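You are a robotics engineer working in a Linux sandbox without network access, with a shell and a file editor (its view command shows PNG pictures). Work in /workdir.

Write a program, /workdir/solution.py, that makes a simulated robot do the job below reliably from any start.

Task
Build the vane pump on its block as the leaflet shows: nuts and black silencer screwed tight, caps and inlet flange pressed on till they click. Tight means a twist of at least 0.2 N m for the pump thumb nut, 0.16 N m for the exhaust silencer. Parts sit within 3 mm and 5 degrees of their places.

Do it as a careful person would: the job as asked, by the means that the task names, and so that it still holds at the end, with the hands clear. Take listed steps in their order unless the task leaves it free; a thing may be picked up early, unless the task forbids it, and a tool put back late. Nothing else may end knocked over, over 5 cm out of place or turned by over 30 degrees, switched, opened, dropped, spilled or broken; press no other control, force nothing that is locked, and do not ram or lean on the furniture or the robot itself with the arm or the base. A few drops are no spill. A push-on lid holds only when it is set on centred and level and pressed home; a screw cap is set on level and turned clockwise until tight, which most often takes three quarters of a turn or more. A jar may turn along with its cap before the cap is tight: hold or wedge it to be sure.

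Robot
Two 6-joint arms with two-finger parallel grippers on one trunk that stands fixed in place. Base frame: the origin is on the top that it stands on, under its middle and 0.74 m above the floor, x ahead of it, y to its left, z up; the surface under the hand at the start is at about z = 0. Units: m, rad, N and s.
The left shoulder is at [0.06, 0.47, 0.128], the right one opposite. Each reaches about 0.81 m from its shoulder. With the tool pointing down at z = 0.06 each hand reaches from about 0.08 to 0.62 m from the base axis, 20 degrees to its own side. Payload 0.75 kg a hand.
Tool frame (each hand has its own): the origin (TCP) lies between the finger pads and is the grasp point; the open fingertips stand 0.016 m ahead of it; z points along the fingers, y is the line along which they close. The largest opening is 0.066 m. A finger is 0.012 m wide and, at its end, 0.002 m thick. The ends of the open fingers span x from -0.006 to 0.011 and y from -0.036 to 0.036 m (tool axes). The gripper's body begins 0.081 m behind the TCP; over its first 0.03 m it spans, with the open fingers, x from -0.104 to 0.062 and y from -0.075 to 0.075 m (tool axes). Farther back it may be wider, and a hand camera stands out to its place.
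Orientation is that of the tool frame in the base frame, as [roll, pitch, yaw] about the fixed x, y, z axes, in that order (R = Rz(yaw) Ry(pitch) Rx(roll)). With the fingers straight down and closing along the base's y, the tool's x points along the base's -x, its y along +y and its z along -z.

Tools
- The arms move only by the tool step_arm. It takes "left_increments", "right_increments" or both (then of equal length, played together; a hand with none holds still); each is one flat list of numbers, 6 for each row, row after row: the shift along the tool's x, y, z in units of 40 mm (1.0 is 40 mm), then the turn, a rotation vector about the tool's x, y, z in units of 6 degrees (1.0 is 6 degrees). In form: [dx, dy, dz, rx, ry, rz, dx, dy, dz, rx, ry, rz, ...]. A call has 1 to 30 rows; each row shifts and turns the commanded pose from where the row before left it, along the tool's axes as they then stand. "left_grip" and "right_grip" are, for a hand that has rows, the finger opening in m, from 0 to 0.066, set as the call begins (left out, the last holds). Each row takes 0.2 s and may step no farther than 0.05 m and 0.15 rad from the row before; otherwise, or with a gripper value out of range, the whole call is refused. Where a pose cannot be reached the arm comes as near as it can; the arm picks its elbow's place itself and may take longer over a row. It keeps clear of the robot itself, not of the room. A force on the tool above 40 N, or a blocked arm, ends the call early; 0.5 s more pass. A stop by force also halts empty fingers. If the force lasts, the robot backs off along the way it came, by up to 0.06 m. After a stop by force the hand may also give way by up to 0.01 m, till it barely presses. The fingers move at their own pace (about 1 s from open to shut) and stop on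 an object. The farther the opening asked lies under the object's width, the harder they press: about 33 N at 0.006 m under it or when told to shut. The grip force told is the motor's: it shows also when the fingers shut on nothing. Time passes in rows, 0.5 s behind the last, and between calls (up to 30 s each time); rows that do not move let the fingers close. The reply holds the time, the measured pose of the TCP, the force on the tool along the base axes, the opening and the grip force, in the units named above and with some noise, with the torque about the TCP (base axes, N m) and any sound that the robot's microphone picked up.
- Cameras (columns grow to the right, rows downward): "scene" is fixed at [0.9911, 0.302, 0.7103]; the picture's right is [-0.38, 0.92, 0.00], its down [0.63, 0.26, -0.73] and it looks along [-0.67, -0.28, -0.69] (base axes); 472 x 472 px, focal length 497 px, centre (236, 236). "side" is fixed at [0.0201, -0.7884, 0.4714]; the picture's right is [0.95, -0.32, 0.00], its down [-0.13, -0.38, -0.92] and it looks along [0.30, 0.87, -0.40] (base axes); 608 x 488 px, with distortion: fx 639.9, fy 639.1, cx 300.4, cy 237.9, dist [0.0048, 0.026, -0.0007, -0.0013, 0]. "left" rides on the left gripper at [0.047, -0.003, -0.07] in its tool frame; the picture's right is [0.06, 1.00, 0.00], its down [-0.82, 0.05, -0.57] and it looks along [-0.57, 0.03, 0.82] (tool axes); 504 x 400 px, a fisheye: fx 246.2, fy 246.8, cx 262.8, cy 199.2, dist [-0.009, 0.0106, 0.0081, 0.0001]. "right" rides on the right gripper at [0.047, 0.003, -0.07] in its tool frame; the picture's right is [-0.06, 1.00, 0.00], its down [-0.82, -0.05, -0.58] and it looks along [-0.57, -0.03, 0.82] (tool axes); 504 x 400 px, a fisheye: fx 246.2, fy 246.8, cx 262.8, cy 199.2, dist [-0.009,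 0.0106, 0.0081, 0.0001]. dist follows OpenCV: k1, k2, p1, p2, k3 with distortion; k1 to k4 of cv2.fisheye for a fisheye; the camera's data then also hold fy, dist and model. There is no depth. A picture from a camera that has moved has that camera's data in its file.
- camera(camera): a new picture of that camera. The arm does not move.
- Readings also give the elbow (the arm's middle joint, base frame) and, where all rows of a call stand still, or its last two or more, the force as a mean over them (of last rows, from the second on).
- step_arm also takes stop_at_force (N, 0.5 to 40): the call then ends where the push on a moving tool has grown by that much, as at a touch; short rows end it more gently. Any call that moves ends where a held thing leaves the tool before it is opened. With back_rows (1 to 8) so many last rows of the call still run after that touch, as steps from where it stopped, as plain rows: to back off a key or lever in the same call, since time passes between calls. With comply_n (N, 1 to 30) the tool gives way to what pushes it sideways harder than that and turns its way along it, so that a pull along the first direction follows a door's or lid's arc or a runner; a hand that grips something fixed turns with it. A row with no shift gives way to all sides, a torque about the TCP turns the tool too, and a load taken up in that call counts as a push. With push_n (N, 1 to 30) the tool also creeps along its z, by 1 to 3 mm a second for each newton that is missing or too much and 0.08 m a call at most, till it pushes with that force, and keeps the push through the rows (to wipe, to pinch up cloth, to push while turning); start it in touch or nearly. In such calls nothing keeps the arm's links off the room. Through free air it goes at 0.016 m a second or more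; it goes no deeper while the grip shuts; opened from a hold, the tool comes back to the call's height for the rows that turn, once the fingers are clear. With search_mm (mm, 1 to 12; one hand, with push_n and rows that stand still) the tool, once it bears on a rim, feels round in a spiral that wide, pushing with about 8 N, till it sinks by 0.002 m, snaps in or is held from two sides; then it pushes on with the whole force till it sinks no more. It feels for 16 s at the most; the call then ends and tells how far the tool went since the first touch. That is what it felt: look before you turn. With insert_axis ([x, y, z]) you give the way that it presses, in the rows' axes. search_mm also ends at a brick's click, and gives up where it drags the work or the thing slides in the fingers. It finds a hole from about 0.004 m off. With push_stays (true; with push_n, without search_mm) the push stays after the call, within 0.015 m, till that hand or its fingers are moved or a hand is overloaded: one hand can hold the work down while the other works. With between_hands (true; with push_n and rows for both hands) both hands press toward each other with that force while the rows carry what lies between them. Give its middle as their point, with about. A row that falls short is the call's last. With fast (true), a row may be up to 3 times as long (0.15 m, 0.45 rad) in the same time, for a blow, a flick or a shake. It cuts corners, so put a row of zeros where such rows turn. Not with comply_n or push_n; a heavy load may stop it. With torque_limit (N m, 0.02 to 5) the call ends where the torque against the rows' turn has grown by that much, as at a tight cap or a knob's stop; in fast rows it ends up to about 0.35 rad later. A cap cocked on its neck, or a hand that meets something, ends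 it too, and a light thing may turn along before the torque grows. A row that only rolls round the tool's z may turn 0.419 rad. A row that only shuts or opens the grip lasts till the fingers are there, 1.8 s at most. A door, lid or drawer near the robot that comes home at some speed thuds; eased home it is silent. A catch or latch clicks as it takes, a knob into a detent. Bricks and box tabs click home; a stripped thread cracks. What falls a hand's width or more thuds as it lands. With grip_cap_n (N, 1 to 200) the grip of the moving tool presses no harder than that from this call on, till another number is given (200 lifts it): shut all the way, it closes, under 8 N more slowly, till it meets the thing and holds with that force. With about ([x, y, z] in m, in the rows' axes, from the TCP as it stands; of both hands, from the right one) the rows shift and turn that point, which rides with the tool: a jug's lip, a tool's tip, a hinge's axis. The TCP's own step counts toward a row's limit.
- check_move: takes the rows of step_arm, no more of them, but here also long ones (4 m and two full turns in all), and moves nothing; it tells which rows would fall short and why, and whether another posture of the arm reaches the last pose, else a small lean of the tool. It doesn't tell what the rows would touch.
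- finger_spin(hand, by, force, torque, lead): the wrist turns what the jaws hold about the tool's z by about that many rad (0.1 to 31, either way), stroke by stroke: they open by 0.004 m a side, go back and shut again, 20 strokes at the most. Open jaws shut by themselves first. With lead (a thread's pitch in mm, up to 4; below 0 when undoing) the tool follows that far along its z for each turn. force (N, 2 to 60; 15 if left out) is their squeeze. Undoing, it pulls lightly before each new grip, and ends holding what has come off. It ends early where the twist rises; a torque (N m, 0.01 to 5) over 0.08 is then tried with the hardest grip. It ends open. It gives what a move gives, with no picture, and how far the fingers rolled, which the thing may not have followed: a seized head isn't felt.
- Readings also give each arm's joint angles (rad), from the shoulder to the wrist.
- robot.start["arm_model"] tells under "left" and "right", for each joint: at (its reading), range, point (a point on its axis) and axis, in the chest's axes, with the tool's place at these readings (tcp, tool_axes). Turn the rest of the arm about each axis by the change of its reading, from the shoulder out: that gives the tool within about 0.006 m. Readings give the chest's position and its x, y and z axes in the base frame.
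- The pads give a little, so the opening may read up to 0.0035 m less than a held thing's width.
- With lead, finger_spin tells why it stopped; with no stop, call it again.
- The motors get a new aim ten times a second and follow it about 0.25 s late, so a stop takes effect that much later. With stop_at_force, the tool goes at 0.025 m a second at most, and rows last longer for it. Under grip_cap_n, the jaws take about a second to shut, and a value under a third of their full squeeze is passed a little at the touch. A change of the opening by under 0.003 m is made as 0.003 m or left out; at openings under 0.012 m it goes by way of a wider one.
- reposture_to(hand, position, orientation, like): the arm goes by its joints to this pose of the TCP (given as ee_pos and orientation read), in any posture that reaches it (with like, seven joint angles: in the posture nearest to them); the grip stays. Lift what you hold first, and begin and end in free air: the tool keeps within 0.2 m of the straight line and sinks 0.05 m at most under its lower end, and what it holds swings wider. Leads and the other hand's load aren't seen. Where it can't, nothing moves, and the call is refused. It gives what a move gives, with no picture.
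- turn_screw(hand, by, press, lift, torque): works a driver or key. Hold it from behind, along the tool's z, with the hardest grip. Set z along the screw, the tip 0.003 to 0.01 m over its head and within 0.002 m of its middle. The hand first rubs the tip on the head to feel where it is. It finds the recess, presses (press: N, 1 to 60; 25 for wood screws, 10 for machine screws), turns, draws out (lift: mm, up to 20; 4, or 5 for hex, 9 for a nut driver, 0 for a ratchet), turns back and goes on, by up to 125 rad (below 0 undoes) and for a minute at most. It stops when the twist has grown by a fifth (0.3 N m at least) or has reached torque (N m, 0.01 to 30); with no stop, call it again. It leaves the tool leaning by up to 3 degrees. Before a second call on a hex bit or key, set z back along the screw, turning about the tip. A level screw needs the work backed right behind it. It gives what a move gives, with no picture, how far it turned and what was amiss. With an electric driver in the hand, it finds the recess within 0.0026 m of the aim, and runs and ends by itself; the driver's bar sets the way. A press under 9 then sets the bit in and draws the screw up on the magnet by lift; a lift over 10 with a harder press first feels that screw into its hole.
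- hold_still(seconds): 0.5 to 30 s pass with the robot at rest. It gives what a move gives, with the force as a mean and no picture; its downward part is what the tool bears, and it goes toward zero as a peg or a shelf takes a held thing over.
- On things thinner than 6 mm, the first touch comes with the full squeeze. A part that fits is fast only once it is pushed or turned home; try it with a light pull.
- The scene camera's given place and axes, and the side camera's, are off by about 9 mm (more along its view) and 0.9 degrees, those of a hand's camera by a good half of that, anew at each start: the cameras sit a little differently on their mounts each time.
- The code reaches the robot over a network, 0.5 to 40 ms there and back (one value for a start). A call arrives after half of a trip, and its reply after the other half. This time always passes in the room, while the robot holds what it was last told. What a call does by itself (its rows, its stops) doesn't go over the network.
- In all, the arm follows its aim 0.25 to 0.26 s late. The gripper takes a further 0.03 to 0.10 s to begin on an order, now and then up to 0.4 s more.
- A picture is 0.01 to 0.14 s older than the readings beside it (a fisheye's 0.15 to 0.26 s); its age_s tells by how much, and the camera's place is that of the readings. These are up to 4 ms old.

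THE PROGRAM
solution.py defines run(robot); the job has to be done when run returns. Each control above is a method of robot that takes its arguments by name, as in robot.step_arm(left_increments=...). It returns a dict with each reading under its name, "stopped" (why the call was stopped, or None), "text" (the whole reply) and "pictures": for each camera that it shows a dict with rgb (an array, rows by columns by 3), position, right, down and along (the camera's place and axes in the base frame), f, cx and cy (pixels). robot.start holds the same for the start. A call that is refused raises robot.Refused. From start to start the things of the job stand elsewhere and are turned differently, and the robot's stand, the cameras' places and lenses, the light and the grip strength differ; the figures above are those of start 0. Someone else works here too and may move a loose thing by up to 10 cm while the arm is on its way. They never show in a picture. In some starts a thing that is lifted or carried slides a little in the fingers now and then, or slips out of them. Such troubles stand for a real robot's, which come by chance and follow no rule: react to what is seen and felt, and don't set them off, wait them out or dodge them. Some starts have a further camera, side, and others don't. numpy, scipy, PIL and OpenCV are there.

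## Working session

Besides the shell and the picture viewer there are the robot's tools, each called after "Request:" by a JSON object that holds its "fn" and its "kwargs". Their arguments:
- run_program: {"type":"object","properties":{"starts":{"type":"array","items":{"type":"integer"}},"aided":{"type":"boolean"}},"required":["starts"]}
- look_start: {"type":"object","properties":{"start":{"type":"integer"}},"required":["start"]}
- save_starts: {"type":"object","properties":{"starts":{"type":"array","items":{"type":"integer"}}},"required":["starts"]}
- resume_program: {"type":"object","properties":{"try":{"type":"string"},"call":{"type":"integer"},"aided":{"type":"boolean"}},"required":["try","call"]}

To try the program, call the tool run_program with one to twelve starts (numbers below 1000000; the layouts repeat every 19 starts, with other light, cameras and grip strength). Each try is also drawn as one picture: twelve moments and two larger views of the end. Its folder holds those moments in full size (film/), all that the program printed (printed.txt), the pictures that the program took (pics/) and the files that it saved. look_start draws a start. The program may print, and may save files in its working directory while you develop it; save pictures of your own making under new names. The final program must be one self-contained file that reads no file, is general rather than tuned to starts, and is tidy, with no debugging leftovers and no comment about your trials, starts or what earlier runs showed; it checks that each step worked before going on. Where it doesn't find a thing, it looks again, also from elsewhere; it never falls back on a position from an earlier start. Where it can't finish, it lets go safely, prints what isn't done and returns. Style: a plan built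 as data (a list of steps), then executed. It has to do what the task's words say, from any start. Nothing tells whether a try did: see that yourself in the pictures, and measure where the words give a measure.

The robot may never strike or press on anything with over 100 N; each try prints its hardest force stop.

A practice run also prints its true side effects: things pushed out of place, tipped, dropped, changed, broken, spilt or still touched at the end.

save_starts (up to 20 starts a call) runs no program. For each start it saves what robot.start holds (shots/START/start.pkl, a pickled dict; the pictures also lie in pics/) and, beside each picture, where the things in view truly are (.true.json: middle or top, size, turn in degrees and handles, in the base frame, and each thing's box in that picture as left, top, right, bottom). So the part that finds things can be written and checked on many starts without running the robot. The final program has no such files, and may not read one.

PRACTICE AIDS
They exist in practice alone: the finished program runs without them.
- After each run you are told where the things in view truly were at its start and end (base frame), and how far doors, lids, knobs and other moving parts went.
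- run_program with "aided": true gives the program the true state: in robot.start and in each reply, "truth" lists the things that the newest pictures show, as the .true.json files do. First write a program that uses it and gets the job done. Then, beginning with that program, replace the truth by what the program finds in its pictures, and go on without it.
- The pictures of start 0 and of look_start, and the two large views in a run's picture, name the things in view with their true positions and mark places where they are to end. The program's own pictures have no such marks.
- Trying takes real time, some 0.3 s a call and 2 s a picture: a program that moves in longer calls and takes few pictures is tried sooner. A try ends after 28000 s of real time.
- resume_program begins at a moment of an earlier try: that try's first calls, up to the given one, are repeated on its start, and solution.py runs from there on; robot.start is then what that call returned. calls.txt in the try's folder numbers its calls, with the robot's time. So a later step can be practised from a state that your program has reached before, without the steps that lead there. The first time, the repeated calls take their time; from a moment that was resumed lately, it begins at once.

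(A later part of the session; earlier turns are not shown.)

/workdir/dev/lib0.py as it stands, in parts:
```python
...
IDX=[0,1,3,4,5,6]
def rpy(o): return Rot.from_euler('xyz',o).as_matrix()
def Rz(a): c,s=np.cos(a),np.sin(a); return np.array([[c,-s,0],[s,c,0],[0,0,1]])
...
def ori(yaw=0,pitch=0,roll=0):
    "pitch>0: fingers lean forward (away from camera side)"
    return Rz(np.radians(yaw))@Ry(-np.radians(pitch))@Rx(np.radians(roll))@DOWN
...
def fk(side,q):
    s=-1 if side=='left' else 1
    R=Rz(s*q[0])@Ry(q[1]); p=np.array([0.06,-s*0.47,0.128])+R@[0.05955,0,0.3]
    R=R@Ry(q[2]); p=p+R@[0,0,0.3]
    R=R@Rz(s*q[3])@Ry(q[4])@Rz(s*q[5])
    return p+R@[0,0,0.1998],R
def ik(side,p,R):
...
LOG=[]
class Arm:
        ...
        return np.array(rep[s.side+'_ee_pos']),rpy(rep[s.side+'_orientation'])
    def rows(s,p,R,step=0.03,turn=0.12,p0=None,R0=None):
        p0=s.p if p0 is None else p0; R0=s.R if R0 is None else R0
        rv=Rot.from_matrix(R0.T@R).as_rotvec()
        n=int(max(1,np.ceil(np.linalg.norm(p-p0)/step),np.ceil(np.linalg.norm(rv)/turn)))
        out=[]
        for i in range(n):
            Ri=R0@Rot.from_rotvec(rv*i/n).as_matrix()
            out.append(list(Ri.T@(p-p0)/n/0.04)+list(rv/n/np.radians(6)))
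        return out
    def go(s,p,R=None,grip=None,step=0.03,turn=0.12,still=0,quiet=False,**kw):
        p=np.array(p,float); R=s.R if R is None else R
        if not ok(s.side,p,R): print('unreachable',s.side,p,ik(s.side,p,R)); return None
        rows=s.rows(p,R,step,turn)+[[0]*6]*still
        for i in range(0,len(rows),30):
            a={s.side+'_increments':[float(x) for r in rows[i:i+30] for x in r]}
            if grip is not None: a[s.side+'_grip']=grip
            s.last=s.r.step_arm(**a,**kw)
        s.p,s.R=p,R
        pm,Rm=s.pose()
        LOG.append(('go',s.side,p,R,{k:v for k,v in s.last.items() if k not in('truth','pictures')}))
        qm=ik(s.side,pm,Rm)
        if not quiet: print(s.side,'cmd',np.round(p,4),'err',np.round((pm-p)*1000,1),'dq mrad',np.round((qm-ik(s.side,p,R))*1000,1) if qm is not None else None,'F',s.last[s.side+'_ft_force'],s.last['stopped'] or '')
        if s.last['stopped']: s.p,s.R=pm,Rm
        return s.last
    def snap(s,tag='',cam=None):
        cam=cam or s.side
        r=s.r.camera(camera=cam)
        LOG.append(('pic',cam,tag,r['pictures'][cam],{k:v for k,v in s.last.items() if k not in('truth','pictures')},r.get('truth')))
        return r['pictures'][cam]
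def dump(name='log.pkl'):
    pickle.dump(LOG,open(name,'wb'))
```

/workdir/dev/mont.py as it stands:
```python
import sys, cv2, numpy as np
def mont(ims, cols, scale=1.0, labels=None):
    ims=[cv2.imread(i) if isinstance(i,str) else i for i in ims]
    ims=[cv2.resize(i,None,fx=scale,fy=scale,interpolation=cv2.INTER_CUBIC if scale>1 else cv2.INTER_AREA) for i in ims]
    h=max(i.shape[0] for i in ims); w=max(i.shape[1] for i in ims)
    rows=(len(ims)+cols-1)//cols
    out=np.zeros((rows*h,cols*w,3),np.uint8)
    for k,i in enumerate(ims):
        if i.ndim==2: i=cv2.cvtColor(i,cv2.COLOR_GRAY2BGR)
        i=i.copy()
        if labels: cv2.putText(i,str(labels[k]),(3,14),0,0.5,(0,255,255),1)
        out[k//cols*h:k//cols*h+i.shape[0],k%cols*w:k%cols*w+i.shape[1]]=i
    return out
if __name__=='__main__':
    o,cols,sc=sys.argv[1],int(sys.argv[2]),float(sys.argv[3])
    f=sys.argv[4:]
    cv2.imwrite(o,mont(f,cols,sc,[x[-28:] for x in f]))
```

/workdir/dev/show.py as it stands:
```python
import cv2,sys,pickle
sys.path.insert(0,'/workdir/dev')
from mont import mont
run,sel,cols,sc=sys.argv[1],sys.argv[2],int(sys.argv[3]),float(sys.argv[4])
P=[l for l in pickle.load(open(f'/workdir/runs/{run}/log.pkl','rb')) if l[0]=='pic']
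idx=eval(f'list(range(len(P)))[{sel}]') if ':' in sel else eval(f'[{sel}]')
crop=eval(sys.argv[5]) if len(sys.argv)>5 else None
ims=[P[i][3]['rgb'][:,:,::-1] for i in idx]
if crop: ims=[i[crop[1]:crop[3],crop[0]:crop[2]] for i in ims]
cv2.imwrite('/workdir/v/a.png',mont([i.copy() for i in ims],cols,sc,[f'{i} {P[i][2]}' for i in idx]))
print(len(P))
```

View /workdir/v/a.png

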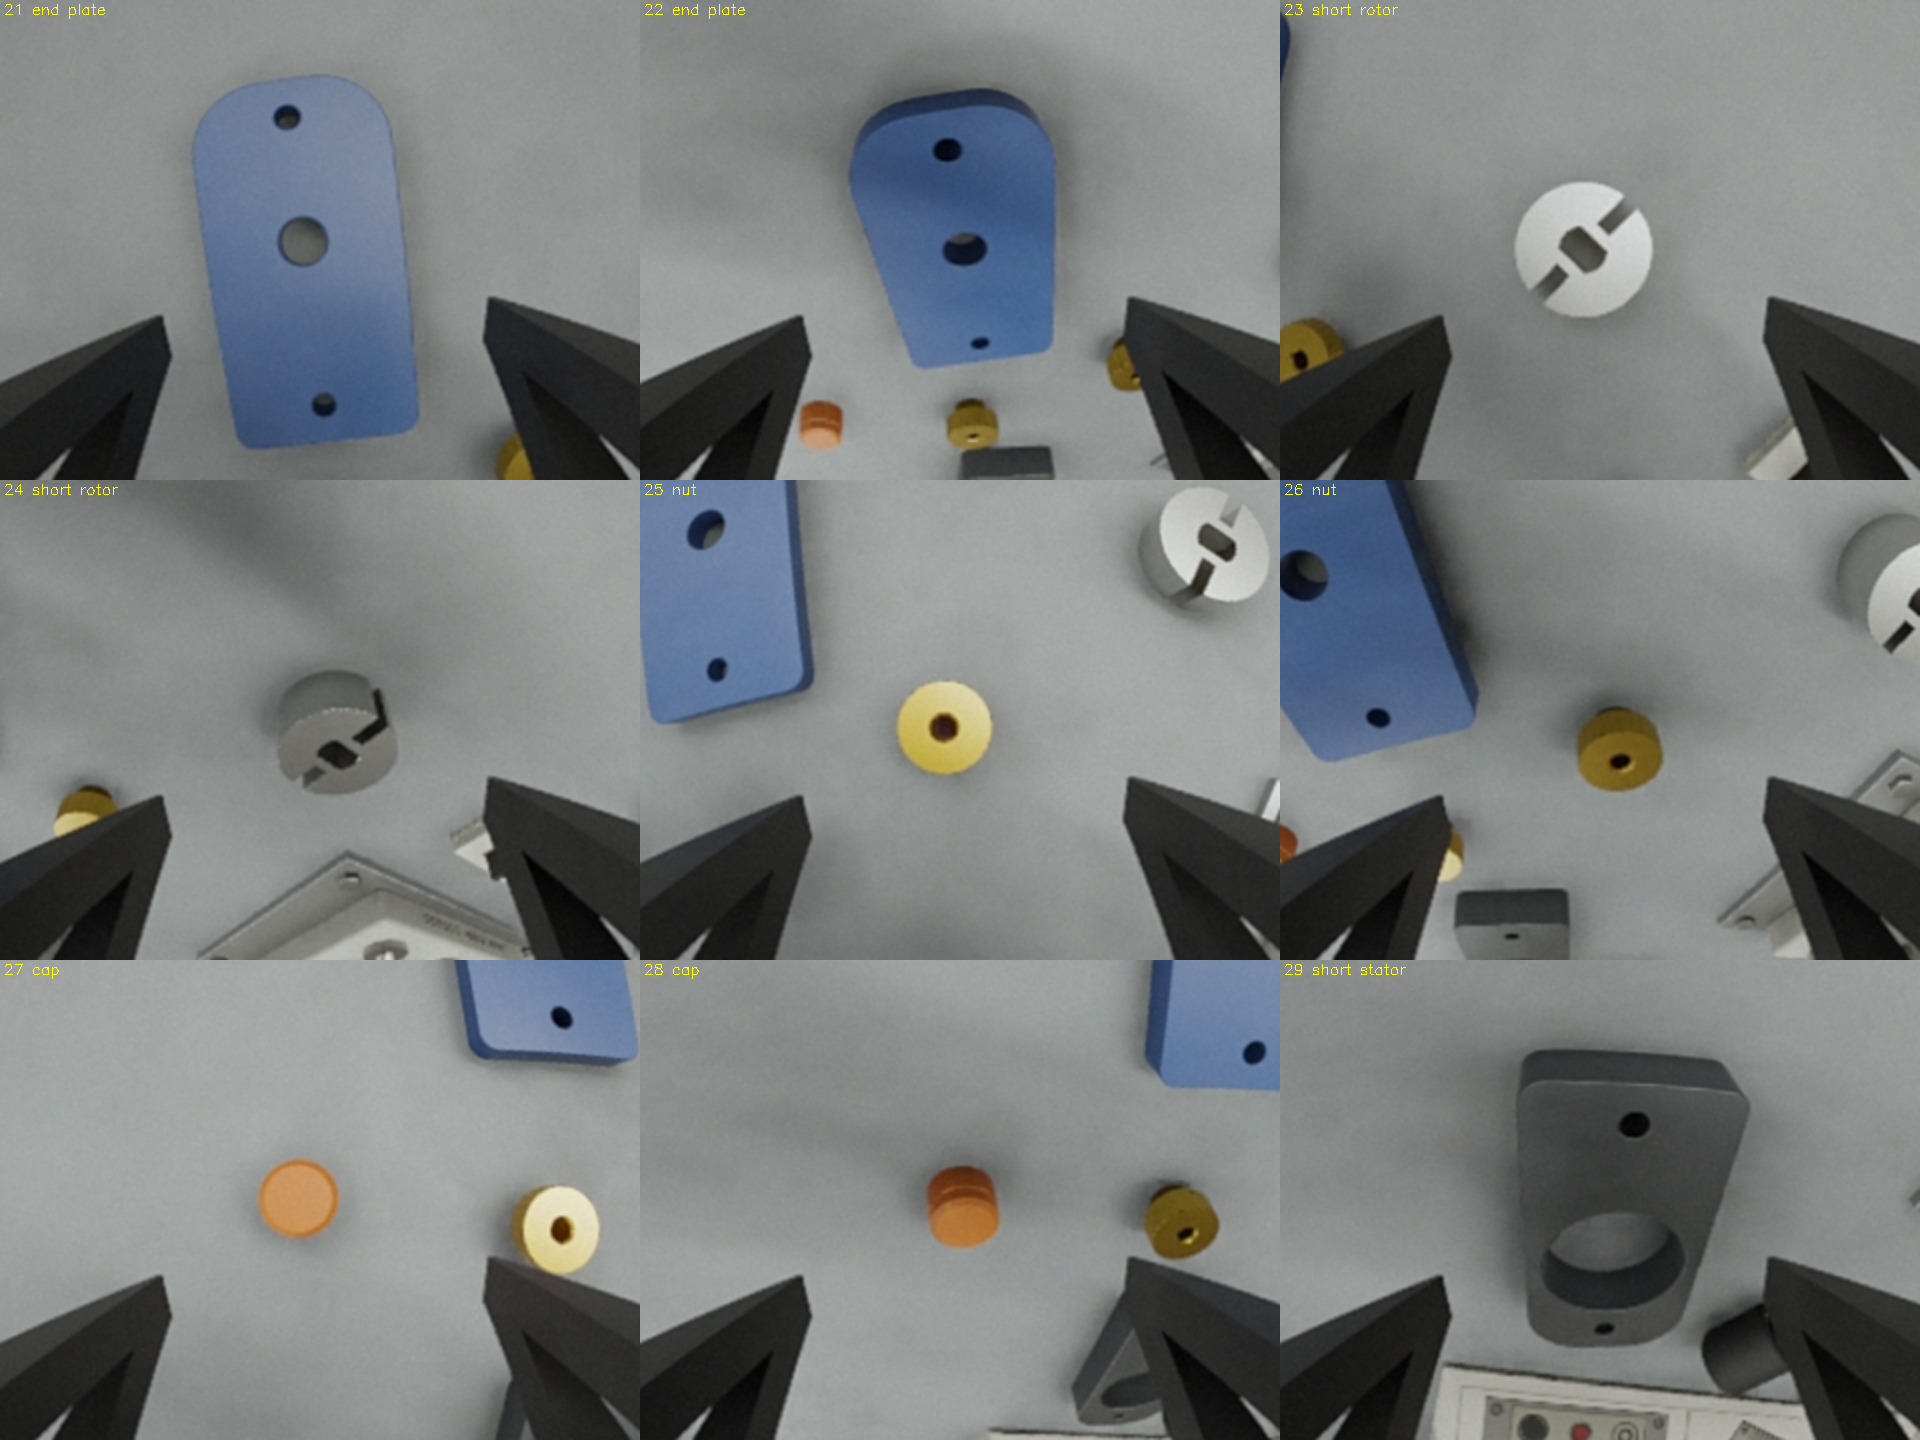

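```bash
cd /workdir; python3 - <<'E'
s=open('dev/lib0.py').read()
a=s.index("    def rows(s,"); b=s.index("    def go(s")
s=s[:a]+'''    def rows(s,p,R,step=0.03,turn=0.12):
        sg=-1 if s.side=='left' else 1
        q0=ik(s.side,s.p,s.R); q1=ik(s.side,p,R)
        ax=np.cross(s.R[:,2],R[:,2]); ang=np.arctan2(np.linalg.norm(ax),s.R[:,2]@R[:,2]); ax=ax/(np.linalg.norm(ax)+1e-12)*ang
        def at(t):
            pt=s.p+(p-s.p)*t; Rt=Rot.from_rotvec(ax*t).as_matrix()@s.R
            q=ik(s.side,pt,Rt)
            return pt,Rt@Rz(sg*(q0[5]+(q1[5]-q0[5])*t-q[5]))
        n=1
        while True:
            W=[at(i/n) for i in range(n+1)]
            out=[np.r_[a[1].T@(b[0]-a[0]),Rot.from_matrix(a[1].T@b[1]).as_rotvec()] for a,b in zip(W,W[1:])]
            if n>=abs(q1[5]-q0[5])/2 and max(np.linalg.norm(o[:3]) for o in out)<=step and max(np.linalg.norm(o[3:]) for o in out)<=turn: break
            n+=1
        return [list(o[:3]/0.04)+list(o[3:]/np.radians(6)) for o in out]
'''+s[b:]
open('dev/lib0.py','w').write(s)
E
cat > solution.py <<'E'
exec(open('/workdir/dev/lib0.py').read())
def view(A,target,yaw,pitch,dist,zmin,tag):
    R=ori(yaw,pitch)
    d=R@np.array([-0.3,0,0.954])
    p=np.array(target)-d*dist-R@[0.047,0,-0.07]
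    if p[2]<zmin: print('too low',tag,p); return
    if A.go(p,R,still=2,quiet=True): A.snap(tag)
def run(robot):
    t0=time.time()
    L=Arm(robot,'left'); Rr=Arm(robot,'right')
    for A,p in ((L,[0.25,0.25,0.25]),(Rr,[0.25,-0.25,0.25])):
        r=robot.reposture_to(hand=A.side,position=p,orientation=[np.pi,0,np.pi]); A.last=r; A.p=np.array(p); A.R=ori(0)
        print(r['text'])
    c=[0.255,0.0,0.04]
    for A,sg in ((L,1),(Rr,-1)):
        A.go([0.25,0.03*sg,0.2])
        for yaw,pitch,dist in [(0,0,0.21),(0,-17,0.22),(0,-30,0.22),(-45,-30,0.22),(-45,10,0.22),(-45,30,0.26),(-90,20,0.24),(-90,0,0.2),(-90,-17,0.2),(-135,0,0.22),(-170,0,0.23),(-170,15,0.25),(-90,-17,0.28),(0,-10,0.28),(45,0,0.23),(90,-17,0.22),(90,10,0.24),(0,20,0.25)]:
            view(A,c,sg*yaw,pitch,dist,0.15,f'block {yaw} {pitch}')
        if sg==1:
            A.go([0.26,0.02,0.17],ori(-60))
            q0=ik(A.side,A.p,A.R)
            for k,d in enumerate(list(range(0,40,4))+list(range(40,-40,-4))+list(range(-40,41,4))):
                p,R=fk(A.side,q0+d*0.001*np.array([0.6,1,-1,1,1,1]))
                A.go(p,R,quiet=True); LOG[-1]=('tri',)+LOG[-1][1:]
                if k%3==1: A.snap('tri')
        A.go([0.25,0.25*sg,0.25],ori(0))
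    print(time.time()-t0)
    def part(A,name,c,yaws,z0=0.06,dist=0.135):
        A.go([A.p[0],A.p[1],0.17],quiet=True)
        A.go([c[0],c[1],0.17],ori(yaws[0]),quiet=True)
        for yaw in yaws:
            for pitch in (-17,35):
                view(A,c,yaw,pitch,dist+(0.03 if pitch>0 else 0),z0,name)
    part(L,'dividing plate',[0.383,0.378,0.007],[0])
    part(L,'inlet flange',[0.168,0.130,0.02],[-70])
    part(L,'tall stator',[0.082,0.266,0.025],[-60])
    part(L,'rack',[0.14,0.01,0.025],[-90],dist=0.145)
    L.go([0.25,0.25,0.25],ori(0))
    part(Rr,'silencer',[0.411,-0.167,0.016],[30,80])
    part(Rr,'ballast',[0.316,-0.148,0.01],[50])
    part(Rr,'short stator',[0.159,-0.24,0.015],[40])
    print(time.time()-t0)
    dump()
E
```

```text
(no output)
```

Request:
{"fn": "run_program", "kwargs": {"starts": [5]}}

```text
start 5: the program ran to its end; ended at 187 s after 168 calls; force stops 0; side effects: none; picture: runs/005_start5/film.png
truly, at the start (base frame, m): tall rotor middle [0.061, 0.122, 0.015], turned 58.0 degrees; tall stator middle [0.082, 0.266, 0.015], turned 26.0 degrees; dividing plate middle [0.383, 0.378, 0.005], turned -37.0 degrees; short rotor middle [0.392, 0.028, 0.01], turned -84.0 degrees; short stator middle [0.159, -0.24, 0.01], turned 39.0 degrees; end plate middle [0.413, -0.385, 0.006], turned -33.0 degrees; brown vane middle [0.14, 0.054, 0.019], turned -90.0 degrees; brown vane middle [0.14, 0.018, 0.019], turned -90.0 degrees; black vane middle [0.14, -0.018, 0.014], turned -90.0 degrees; black vane middle [0.14, -0.054, 0.014], turned -90.0 degrees; pump thumb nut middle [0.275, 0.138, 0.009], turned 71.0 degrees; pump thumb nut middle [0.566, -0.164, 0.009], turned -97.0 degrees; shaft cap middle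 [0.141, -0.107, 0.009], turned 24.0 degrees; inlet flange middle [0.168, 0.13, 0.015], turned 170.0 degrees; ballast cap middle [0.316, -0.148, 0.009], turned 23.0 degrees; exhaust silencer middle [0.411, -0.167, 0.016], turned 81.0 degrees
truly, at the end (base frame, m): tall rotor middle [0.061, 0.122, 0.015], turned 58.0 degrees; tall stator middle [0.082, 0.266, 0.015], turned 26.0 degrees; dividing plate middle [0.383, 0.378, 0.005], turned -37.0 degrees; short rotor middle [0.392, 0.028, 0.01], turned -84.0 degrees; short stator middle [0.159, -0.24, 0.01], turned 39.0 degrees; end plate middle [0.413, -0.385, 0.006], turned -33.0 degrees; brown vane middle [0.14, 0.054, 0.019], turned -90.0 degrees; brown vane middle [0.14, 0.018, 0.019], turned -90.0 degrees; black vane middle [0.14, -0.018, 0.014], turned -90.0 degrees; black vane middle [0.14, -0.054, 0.014], turned -90.0 degrees; pump thumb nut middle [0.275, 0.138, 0.009], turned 71.0 degrees; pump thumb nut middle [0.566, -0.164, 0.009], turned -97.0 degrees; shaft cap middle [0.141, -0.107, 0.009], turned 24.0 degrees; inlet flange middle [0.168, 0.13, 0.015], turned 170.0 degrees; ballast cap middle [0.316, -0.148, 0.009], turned 23.0 degrees; exhaust silencer middle [0.411, -0.167, 0.016], turned 81.0 degrees
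ow: [0.059, 0.471, 0.4339]
right_ee_pos: [0.3227, -0.1472, 0.2641]
right_orientation: [-3.129, -0.009, 3.141]
right_ft_force: [-4.4, -5.2, -5.0]
right_torque: [0.28, -0.11, 0.04]
right_finger_gap: 0.0661
right_finger_force: 0.2
right_joint angles: [0.888, 0.223, 0.0, 1.157, -0.002, 1.777, 0.887]
right_elbow: [0.1391, -0.373, 0.4069]
chest position: [0.0, -0.0, 0.1281]
chest axes: [[1.0, 0.0, 0.0], [0.0, 1.0, 0.0], [0.0, 0.0, 1.0]]
time_s: 2.8
left_ee_pos: [0.2508, 0.2471, 0.2426]
left_orientation: [3.123, -0.016, 3.14]
left_ft_force: [7.0, -9.7, 5.4]
left_torque: [0.22, 0.26, 0.04]
left_finger_gap: 0.0661
left_finger_force: 0.2
left_joint angles: [0.862, -0.201, 0.0, 1.744, 0.0, 1.625, 0.86]
left_elbow: [0.059, 0.471, 0.4339]
right_ee_pos: [0.2517, -0.2466, 0.2438]
right_orientation: [-3.122, -0.014, 3.141]
right_ft_force: [7.9, 9.2, 6.2]
right_torque: [-0.15, 0.24, -0.03]
right_finger_gap: 0.0661
right_finger_force: 0.0
right_joint angles: [0.862, -0.199, 0.0, 1.738, -0.002, 1.627, 0.862]
right_elbow: [0.059, -0.4709, 0.4342]
chest position: [0.0, -0.0, 0.1281]
chest axes: [[1.0, 0.0, 0.0], [0.0, 1.0, 0.0], [0.0, 0.0, 1.0]]
left cmd [0.25 0.03 0.2 ] err [-0.7  3.6 -7.1] dq mrad [-1.8 -1.  25.4  0.3 -5.1 -3.4] F [-7.6, 19.1, -9.8] 
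unreachable left [0.3085 0.     0.1706] None
unreachable left [ 0.2928 -0.0378  0.1706] None
unreachable left [ 0.255  -0.0229  0.1593] None
unreachable left [0.3246 0.0123 0.1955] None
unreachable left [ 0.255  -0.0222  0.2393] None
unreachable left [0.2528 0.     0.2406] None
unreachable left [ 0.255  -0.0522  0.1922] None
left cmd [0.26 0.02 0.17] err [-1.1  1.7 -6.9] dq mrad [ 2.2  5.4 14.2 -3.8 -3.1  7.7] F [-9.1, 20.1, -8.1] 
left cmd [0.25 0.25 0.25] err [ 0.5 -5.2 -8.5] dq mrad [ 6.2 26.3  2.6  6.  -8.4 -1.3] F [7.1, -9.3, 5.6] 
right cmd [ 0.25 -0.03  0.2 ] err [ 0.8 -3.4 -8.4] dq mrad [ -4.5   0.2  27.9   0.2 -11.   -0.9] F [-7.7, -19.3, -8.0] 
unreachable right [0.3085 0.     0.1706] None
unreachable right [0.2928 0.0378 0.1706] None
unreachable right [0.255  0.0229 0.1593] None
unreachable right [ 0.3246 -0.0123  0.1955] None
unreachable right [0.255  0.0222 0.2393] None
unreachable right [0.2528 0.     0.2406] None
unreachable right [0.255  0.0522 0.1922] None
right cmd [ 0.25 -0.25  0.25] err [ 2.4  4.4 -7.7] dq mrad [ 5.8 26.5 -0.3 -3.3 -8.5  6.2] F [8.4, 9.6, 4.4] 
45.40624451637268
left cmd [0.25 0.25 0.25] err [-2.6 -1.1 -9. ] dq mrad [  5.2   8.6  21.8   5.9 -11.2  -0.3] F [-5.8, 5.1, -8.8] 
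71.42528104782104
```

```bash
cd /workdir; python3 - <<'E'
exec(open('/workdir/dev/lib0.py').read())
log=pickle.load(open('runs/005_start5/log.pkl','rb'))
q0=None
for l in log:
    if l[0]=='tri':
        qc=ik('left',l[2],l[3]); r=l[4]
        qm=ik('left',np.array(r['left_ee_pos']),rpy(r['left_orientation']))
        if q0 is None: q0=qc
        print(np.round((qc-q0)[1]*1000), np.round((qm-q0)*1000,1), np.round((np.array(r['left_joint angles'])[IDX]-qm)*1000,1), r['left_ft_force'], r['time_s'])
E
python3 dev/show.py 005_start5 -16: 4 1.5 "(100,0,420,240)"
```

```text
0.0 [ 0.9  6.6 13.   0.2 -3.5  5.5] [ 0.5 -1.2  0.6 -0.2 -0.  -0.9] [-9.0, 20.0, -6.8] 39.3
4.0 [ 0.5  6.8 14.6  0.3 -4.3  5.1] [ 0.9  0.5 -1.  -0.3  0.8 -0.5] [-5.7, 15.3, -4.6] 40.0
8.0 [ 3.3 12.4 10.4  1.9 -0.9  8.9] [-0.8 -0.1 -0.8  1.1  3.4 -2.2] [-8.7, 20.1, -7.2] 40.7
12.0 [ 5.8 17.1  4.1  4.8  6.4  9.5] [ 0.6 -0.8  0.5  0.2  1.1  0.1] [-8.2, 18.5, -5.9] 41.5
16.0 [ 6.8 19.7  3.8 16.3  7.7  9.7] [-0.4 -0.4 -1.3 -0.3  0.8 -0.1] [-8.7, 19.2, -6.4] 42.2
20.0 [ 8.4 24.4  0.7 19.3 10.8 21.4] [-0.   1.  -1.1 -2.3  1.7  0.2] [-8.7, 21.3, -7.6] 42.9
24.0 [12.9 27.  -2.3 19.7 13.  26.9] [ 0.6 -0.7 -0.2 -0.7 -0.5 -1.3] [-6.1, 18.3, -6.8] 43.7
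28.0 [ 16.6  33.  -11.2  19.7  21.9  30.8] [-0.2 -0.7  1.8  1.3 -0.4 -2.2] [-7.9, 21.0, -7.2] 44.4
32.0 [ 17.4  35.8 -11.6  31.3  23.   31. ] [-1.  -0.5  0.1 -0.3 -0.4 -0.4] [-7.4, 18.5, -6.1] 45.1
36.0 [ 19.4  41.8 -20.3  35.   30.2  33.4] [ 1.1 -1.4  1.8 -0.  -0.6 -0.7] [-8.2, 21.1, -7.4] 45.9
40.0 [ 21.2  45.5 -22.   37.8  32.7  35.4] [ 1.2  0.8 -1.5 -0.8  0.8 -0.8] [-7.9, 21.0, -7.4] 46.6
36.0 [ 21.4  46.3 -24.9  37.8  34.9  35.7] [ 1.   1.  -2.5 -0.8  1.6 -1.1] [-8.3, 18.8, -6.9] 47.3
32.0 [ 22.1  46.6 -23.4  36.9  26.1  36.1] [ 0.3  0.7 -0.1  0.1  2.4 -1.5] [2.9, -11.3, 6.4] 48.1
28.0 [ 21.1  46.7 -22.7  29.9  26.3  34.7] [-0.6  0.6 -0.8  0.1  2.2 -2.1] [2.7, -5.6, 3.0] 48.8
24.0 [ 17.7  48.  -24.2  29.7  26.6  31.3] [ 0.8 -0.7  0.7  0.3 -0.1 -2.7] [1.4, -6.5, 3.7] 49.5
20.0 [ 15.3  47.9 -17.3  19.3  18.3  28.4] [ 0.1 -0.6  0.9 -0.3 -0.7 -0.7] [7.1, -16.2, 5.9] 50.3
16.0 [ 11.5  47.3 -15.5  19.1  17.2  25.5] [-0.   0.   1.1 -0.1  0.3  0.1] [3.0, -8.3, 0.3] 51.0
12.0 [ 10.1  47.5 -13.   14.7  15.1  16. ] [-0.7 -0.2 -0.5  1.3 -0.5 -1.4] [8.1, -18.2, 5.5] 51.7
8.0 [ 7.9 45.9 -3.3  9.4  5.7 13.6] [ 0.5  0.5 -1.2  0.6 -0.1 -1.9] [9.2, -22.3, 5.1] 52.5
4.0 [ 4.3 44.4 -0.2  9.   2.1 10. ] [ 0.1  2.  -2.3  1.   3.4 -2.3] [7.0, -16.1, 2.7] 53.2
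0.0 [ 2.4 44.3 -0.1  5.9  2.4  8. ] [ 0.   2.  -2.3 -0.9  1.1 -1.4] [6.1, -13.9, 1.1] 53.9
-4.0 [ 1.2 39.1  5.5 -2.4 -4.1 -2.3] [ 0.3  0.2 -0.9  0.4  0.6 -0. ] [11.0, -23.2, 5.6] 54.7
-8.0 [-1.8 38.2  6.6 -2.6 -4.3 -5.3] [-0.7  1.1 -0.  -0.4  0.9 -1. ] [6.0, -13.6, 0.7] 55.4
-12.0 [ -3.5  32.2  12.9 -10.2 -10.8  -5. ] [-1.   1.1  0.7  0.2  0.4 -2.4] [9.3, -21.6, 5.2] 56.1
-16.0 [ -8.5  31.8  14.2 -10.4 -11.8  -9.9] [ 0.9  0.5 -0.6  0.4  1.4 -1.5] [8.3, -19.9, 2.8] 56.9
-20.0 [ -8.9  26.6  16.9 -17.8 -13.6 -10.3] [-0.7 -0.3 -2.3  0.8  2.1 -1.1] [9.1, -19.6, 4.5] 57.6
-24.0 [ -9.8  21.1  21.2 -24.7 -19.1 -20.1] [ 0.2  0.2  0.4  0.7  0.7 -1.3] [10.3, -22.1, 5.6] 58.3
-28.0 [-14.6  18.5  24.1 -25.  -21.6 -24.8] [ 0.   0.8 -2.6  1.   3.1 -1.6] [6.2, -15.0, 1.1] 59.1
-32.0 [-15.2  11.   32.3 -30.6 -28.8 -27.1] [ 0.6  0.3 -1.7 -0.4  1.4  0.7] [9.6, -22.2, 5.5] 59.8
-36.0 [-20.   11.1  31.8 -29.6 -28.6 -30. ] [ 0.5  0.2  0.8 -1.4  1.1 -0.4] [7.2, -17.5, 2.0] 60.5
-40.0 [-20.    6.7  36.9 -38.1 -35.6 -29.5] [ 0.4  0.6  0.7  1.1  1.2 -0.9] [7.6, -18.9, 3.9] 61.3
-36.0 [-20.1   6.3  37.2 -38.1 -35.6 -29.6] [ 0.5 -1.   0.4  1.1  1.1 -0.8] [7.3, -17.6, 3.0] 62.0
-32.0 [-19.7   5.   38.8 -34.1 -36.2 -29.2] [ 0.1  0.3 -1.3  1.1  1.8 -1.1] [2.6, -6.1, -3.2] 62.7
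-28.0 [-18.7   4.6  39.5 -31.1 -36.7 -28.3] [ 0.1  0.7 -1.9  1.1  2.2 -2. ] [4.0, -6.8, -1.1] 63.5
-24.0 [-18.3   5.5  37.3 -24.4 -26.8 -28.4] [-0.2 -0.2  0.3  0.4  1.4 -2. ] [-3.3, 8.5, -8.1] 64.2
-20.0 [-13.1   5.9  35.2 -25.4 -25.1 -25.2] [ 0.5 -0.6  2.3  1.4 -0.4 -0.2] [0.4, 0.2, -2.7] 64.9
-16.0 [-11.5   4.1  37.1 -19.  -22.5 -14.7] [-0.1  1.2 -1.6 -0.   2.  -1.7] [-5.7, 12.0, -7.3] 65.7
-12.0 [ -9.9   4.8  30.3 -14.  -16.7 -13.2] [ 0.3  0.5  0.2 -0.   1.3 -1.1] [-6.8, 14.2, -8.8] 66.4
-8.0 [ -5.3   4.   26.9 -14.2 -15.5  -8.7] [-0.2  1.3 -1.3  0.2  2.  -0.7] [-3.9, 10.0, -4.6] 67.1
-4.0 [ -4.5   4.2  25.2  -5.2 -14.8  -7.9] [-0.   1.1 -1.7  0.2  3.4 -1.4] [-6.6, 17.1, -7.0] 67.9
0.0 [-0.9  7.5 14.4 -3.7 -3.4  0.7] [ 0.3 -0.2  2.2  0.7 -1.  -1. ] [-7.9, 19.7, -5.8] 68.7
4.0 [ 2.8 10.6  9.6 -1.6 -2.   4.3] [-0.3 -1.3  1.9 -0.4 -1.5  0.3] [-4.6, 11.9, -2.2] 69.5
8.0 [ 5.6 14.3  7.9  1.   0.8  7.2] [ 0.8 -0.   1.6 -1.   1.7 -0.6] [-6.4, 15.7, -5.0] 70.3
12.0 [ 5.4 16.1  6.1 11.7  4.7  7.2] [ 1.   0.2  0.5 -1.7 -1.1 -0.6] [-9.1, 20.0, -7.7] 71.0
16.0 [ 8.  20.4  4.1 12.6  7.2 18.8] [ 0.5  0.9 -1.5  1.4  1.3 -2.1] [-9.2, 21.0, -7.5] 71.7
20.0 [ 9.5 27.4 -6.  15.6 16.9 22.4] [-0.  -1.  -0.5  0.4  0.6 -1.8] [-8.3, 20.1, -7.3] 72.5
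24.0 [14.2 28.2 -5.3 15.7 15.4 25.2] [ 1.2  0.1 -1.1  0.3  2.1  0.4] [-6.1, 13.0, -2.1] 73.2
28.0 [14.7 30.8 -5.8 26.3 16.9 26. ] [ 0.8  1.5 -1.7 -0.3  0.6 -0.4] [-8.2, 20.9, -6.7] 73.9
32.0 [ 17.2  36.6 -14.   29.1  23.9  28.8] [-0.8  0.7 -0.4  0.9  2.6 -0.2] [-6.9, 19.0, -6.3] 74.7
36.0 [ 20.1  43.3 -20.5  32.3  31.3  32. ] [ 0.3 -1.   0.   0.7 -1.8 -1.4] [-8.2, 20.3, -6.4] 75.4
40.0 [ 23.1  45.8 -24.3  34.9  34.1  38.2] [ 0.4 -1.5  2.8 -1.9 -0.5 -0.5] [-7.5, 20.4, -6.8] 76.1
55
```

View /workdir/v/a.png

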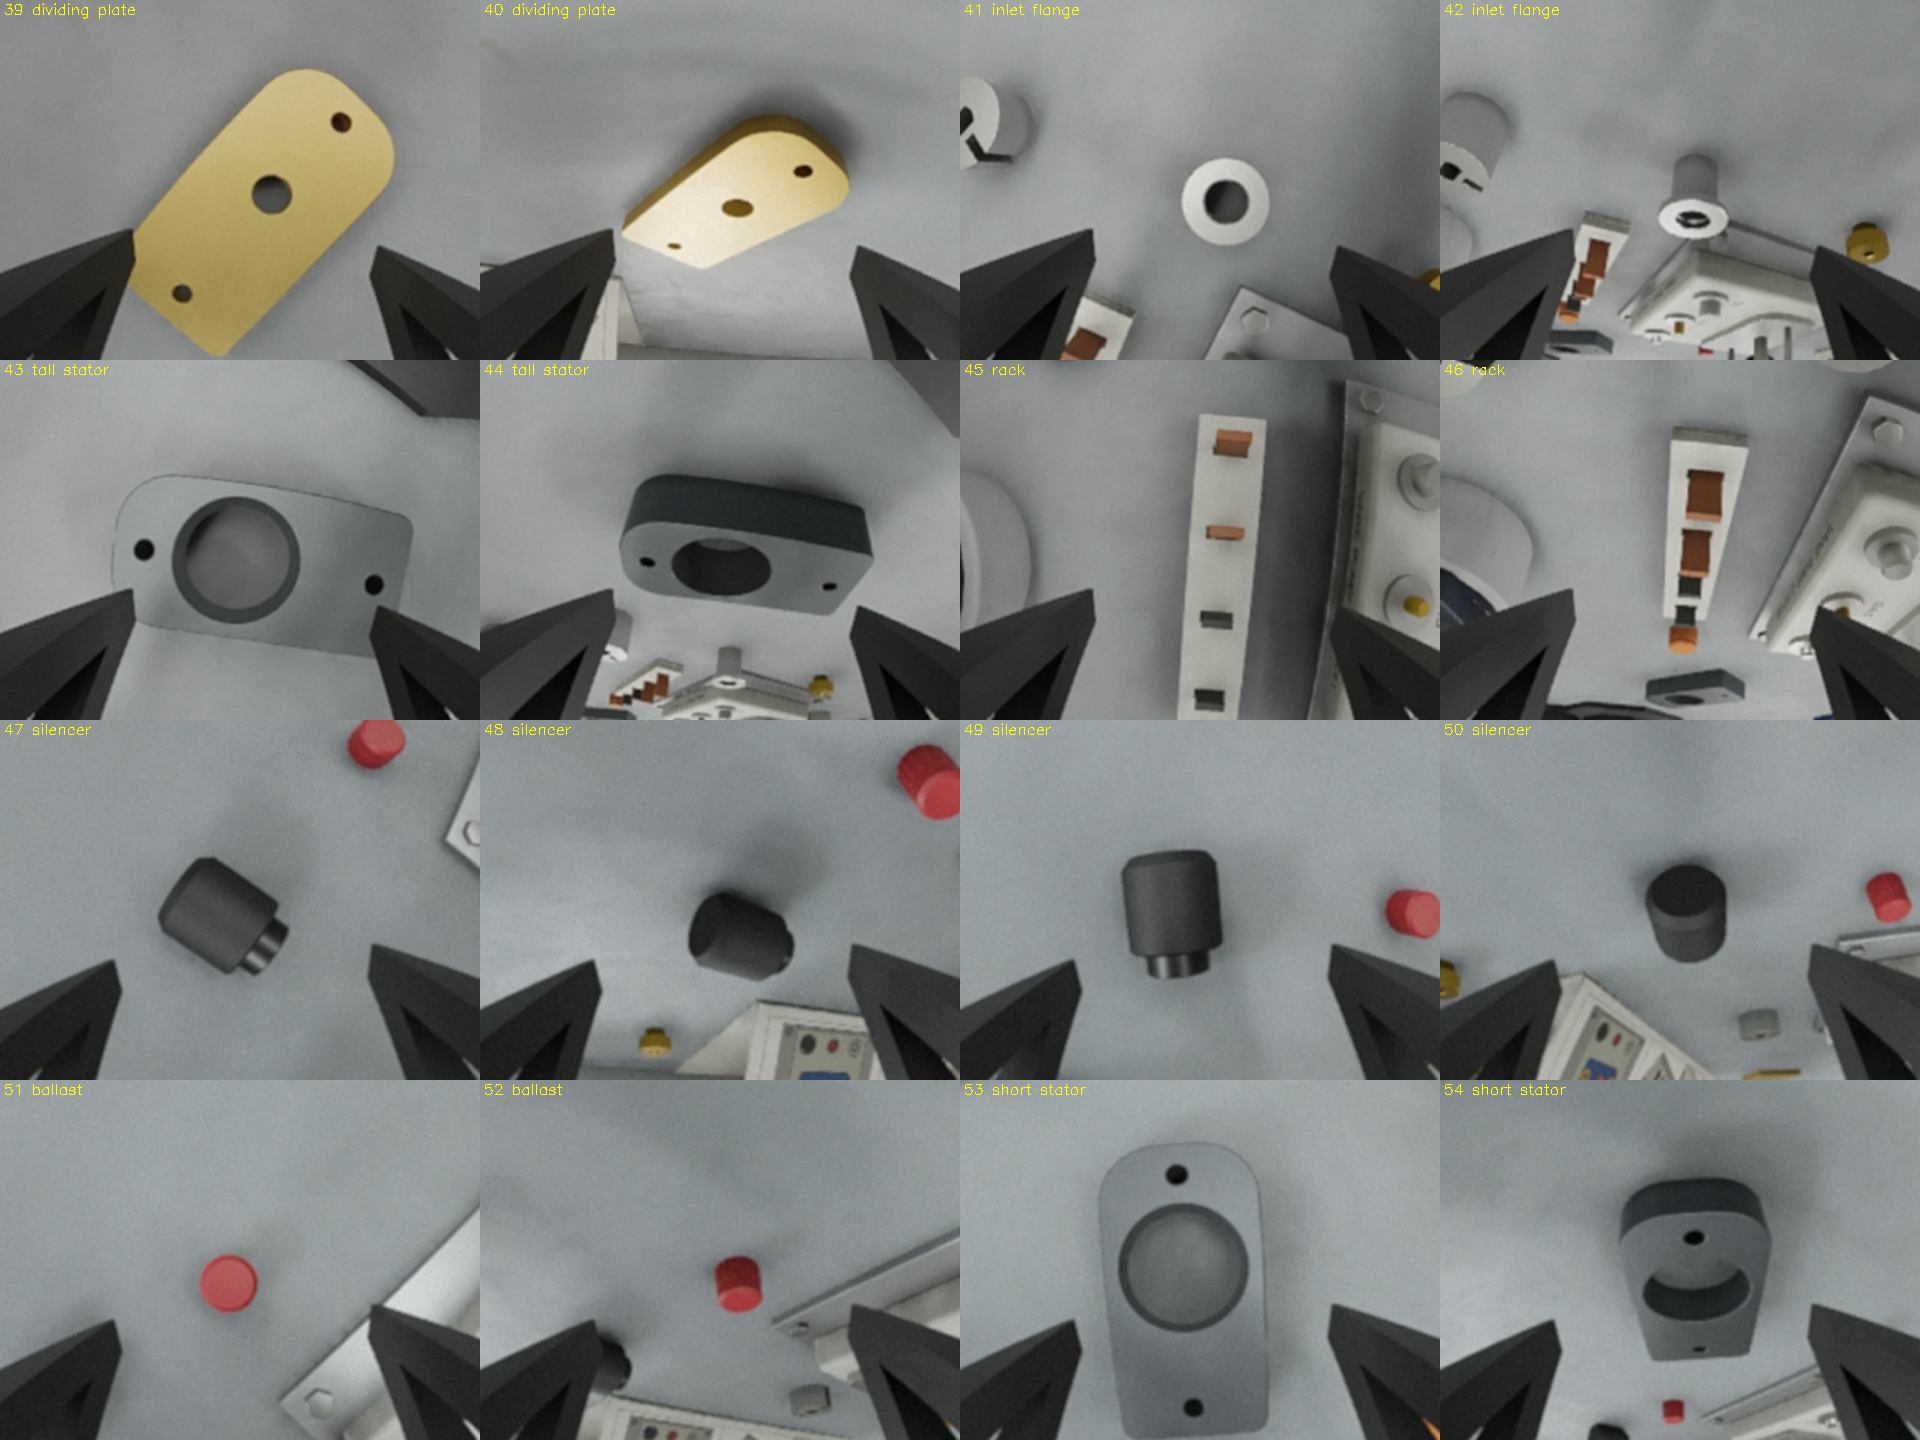

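```bash
cd /workdir; cat > dev/cam0.py <<'E'
import numpy as np, cv2
class Cam:
    def __init__(s,pic):
        s.p=np.array(pic['position'],float); R=np.array([pic['right'],pic['down'],pic['along']],float).T
        u,_,vt=np.linalg.svd(R); s.R=u@vt
        s.f=np.array([pic['f'],pic.get('fy',pic['f'])]); s.c=np.array([pic['cx'],pic['cy']]); s.k=np.array(pic.get('dist',np.zeros(5))); s.fish=pic.get('model')=='fisheye'; s.rgb=pic['rgb']
    def pc(s,X):
        r=np.hypot(X[...,0],X[...,1])+1e-12
        if s.fish:
            t=np.arctan2(r,X[...,2]); t2=t*t; k=s.k
            d=t*(1+t2*(k[0]+t2*(k[1]+t2*(k[2]+t2*k[3]))))
        else:
            t=r/X[...,2]; d=t*(1+s.k[0]*t*t+s.k[1]*t**4)
        return X[...,:2]*(d/r)[...,None]*s.f+s.c
    def proj(s,X): return s.pc((np.asarray(X)-s.p)@s.R)
    def rayc(s,uv):
        m=(np.asarray(uv,float)-s.c)/s.f; d=np.hypot(m[...,0],m[...,1])+1e-12; t=d.copy(); k=s.k
        for i in range(8):
            t2=t*t; t=d/(1+t2*(k[0]+t2*(k[1]+t2*(k[2]+t2*k[3]))))
        return np.concatenate([m*(np.sin(t)/d)[...,None],np.cos(t)[...,None]],-1)
    def ray(s,uv): return s.rayc(uv)@s.R.T
    def top(s,c,half,z,res=0.00025):
        n=int(2*half/res); g=(np.arange(n)-n/2+0.5)*res
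        X=np.stack([c[0]-g[:,None]+0*g[None],c[1]-g[None]+0*g[:,None],np.full((n,n),z)],-1)
        uv=s.proj(X).astype(np.float32)
        return cv2.remap(s.rgb,uv[...,0],uv[...,1],cv2.INTER_CUBIC)
E
python3 - <<'E'
exec(open('/workdir/dev/lib0.py').read())
import sys; sys.path.insert(0,'dev')
from cam0 import *; from mont import mont
log=pickle.load(open('runs/005_start5/log.pkl','rb'))
P=[l for l in log if l[0]=='pic']
for i,l in enumerate(P):
    if i%3: continue
    s=l[1]; r=l[4]; c=Cam(l[3]); R=rpy(r[s+'_orientation']); p=np.array(r[s+'_ee_pos'])
    pj,Rj=fk(s,np.array(r[s+'_joint angles'])[IDX])
    print(i,s,l[2],R.T@(c.p-p)*1000,Rot.from_matrix(R.T@c.R).as_rotvec(),'|',Rj.T@(c.p-pj)*1000,(p-pj)*1000)
ims=[cv2.cvtColor(Cam(P[i][3]).top([0.255,0],0.11,0.024,0.00025),cv2.COLOR_RGB2BGR) for i in (0,1,7,8)]
cv2.imwrite('v/a.png',mont(ims,2))
E
```

```text
0 left block 0 0 [ 46.6575  -2.3704 -69.2702] [-0.4911 -0.463   1.4606] | [ 46.9799  -2.4858 -69.3259] [-0.424  -0.1523 -0.0135]
3 left block -45 30 [ 47.3621  -1.9654 -68.9785] [-0.4895 -0.4633  1.4597] | [ 47.6219  -1.9774 -68.657 ] [-0.0994  0.0887 -0.5222]
6 left block -135 0 [ 47.8717  -2.4605 -69.0267] [-0.4892 -0.4609  1.4622] | [ 47.5742  -2.7276 -69.2223] [-0.559  -0.1026  0.3121]
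9 left block 90 -17 [ 46.5746  -3.5798 -69.3567] [-0.4893 -0.4618  1.4598] | [ 46.7571  -3.9287 -69.4385] [ 0.3344 -0.1266  0.132 ]
12 left tri [ 47.1263  -1.7815 -69.0658] [-0.4907 -0.4613  1.4597] | [ 47.1601  -1.9964 -68.5093] [-0.2733 -0.0212 -0.5956]
15 left tri [ 47.0523  -1.9162 -69.1356] [-0.4899 -0.4622  1.4623] | [ 46.9712  -2.3063 -69.1099] [-0.1682 -0.3603  0.0658]
18 left tri [ 46.9919  -2.2377 -69.2925] [-0.4899 -0.4612  1.4605] | [ 47.042   -2.6654 -69.7387] [-0.347  -0.3174  0.5272]
21 left tri [ 47.3383  -2.3033 -69.1045] [-0.4891 -0.4627  1.4616] | [ 47.0128  -2.0132 -68.7024] [ 0.5578 -0.1002 -0.358 ]
24 left tri [ 47.2087  -2.3376 -68.9756] [-0.4901 -0.4618  1.4604] | [ 47.0101  -2.1768 -69.4682] [ 0.3621 -0.1061  0.5364]
27 left tri [ 47.1518  -2.0202 -69.1543] [-0.4907 -0.4628  1.4608] | [ 47.2194  -1.833  -68.8099] [ 0.1472  0.4056 -0.4573]
30 right block -45 10 [ 48.0792   3.5745 -70.673 ] [-0.4682 -0.499   1.577 ] | [ 48.7068   3.4823 -70.8102] [-0.3816 -0.5064  0.0663]
33 right block -90 0 [ 47.8127   4.187  -70.2179] [-0.469  -0.4998  1.5761] | [ 47.5322   3.9325 -70.1057] [ 0.2982  0.276  -0.1188]
36 right block 45 0 [ 47.7282   1.6799 -70.1742] [-0.468  -0.4986  1.5766] | [ 47.4842   2.0255 -70.6005] [0.5159 0.1249 0.4416]
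39 left dividing plate [ 46.4597  -2.2524 -69.5698] [-0.4902 -0.4621  1.4605] | [ 46.0903  -2.6239 -69.6569] [ 0.5649 -0.3184  0.0242]
42 left inlet flange [ 48.0059  -2.099  -69.1072] [-0.489  -0.4629  1.4607] | [ 47.6878  -1.9979 -69.0779] [ 0.3701 -0.1622  0.1608]
45 left rack [ 47.1702  -2.4429 -68.9659] [-0.4916 -0.4618  1.4607] | [ 47.3449  -2.2346 -69.258 ] [ 0.2251 -0.0187  0.3597]
48 right silencer [ 48.0801   3.091  -71.1455] [-0.4669 -0.5     1.5758] | [ 47.7717   2.7589 -71.3739] [ 0.3141 -0.1966  0.4631]
51 right ballast [ 48.1955   3.3151 -70.0741] [-0.4695 -0.4981  1.5771] | [ 48.4603   3.4828 -70.4618] [-0.2364  0.0635  0.4562]
54 right short stator [ 48.0921   3.0869 -70.9589] [-0.4684 -0.499   1.5746] | [ 48.0768   2.9734 -70.7982] [ 0.297  -0.2148 -0.1287]
```

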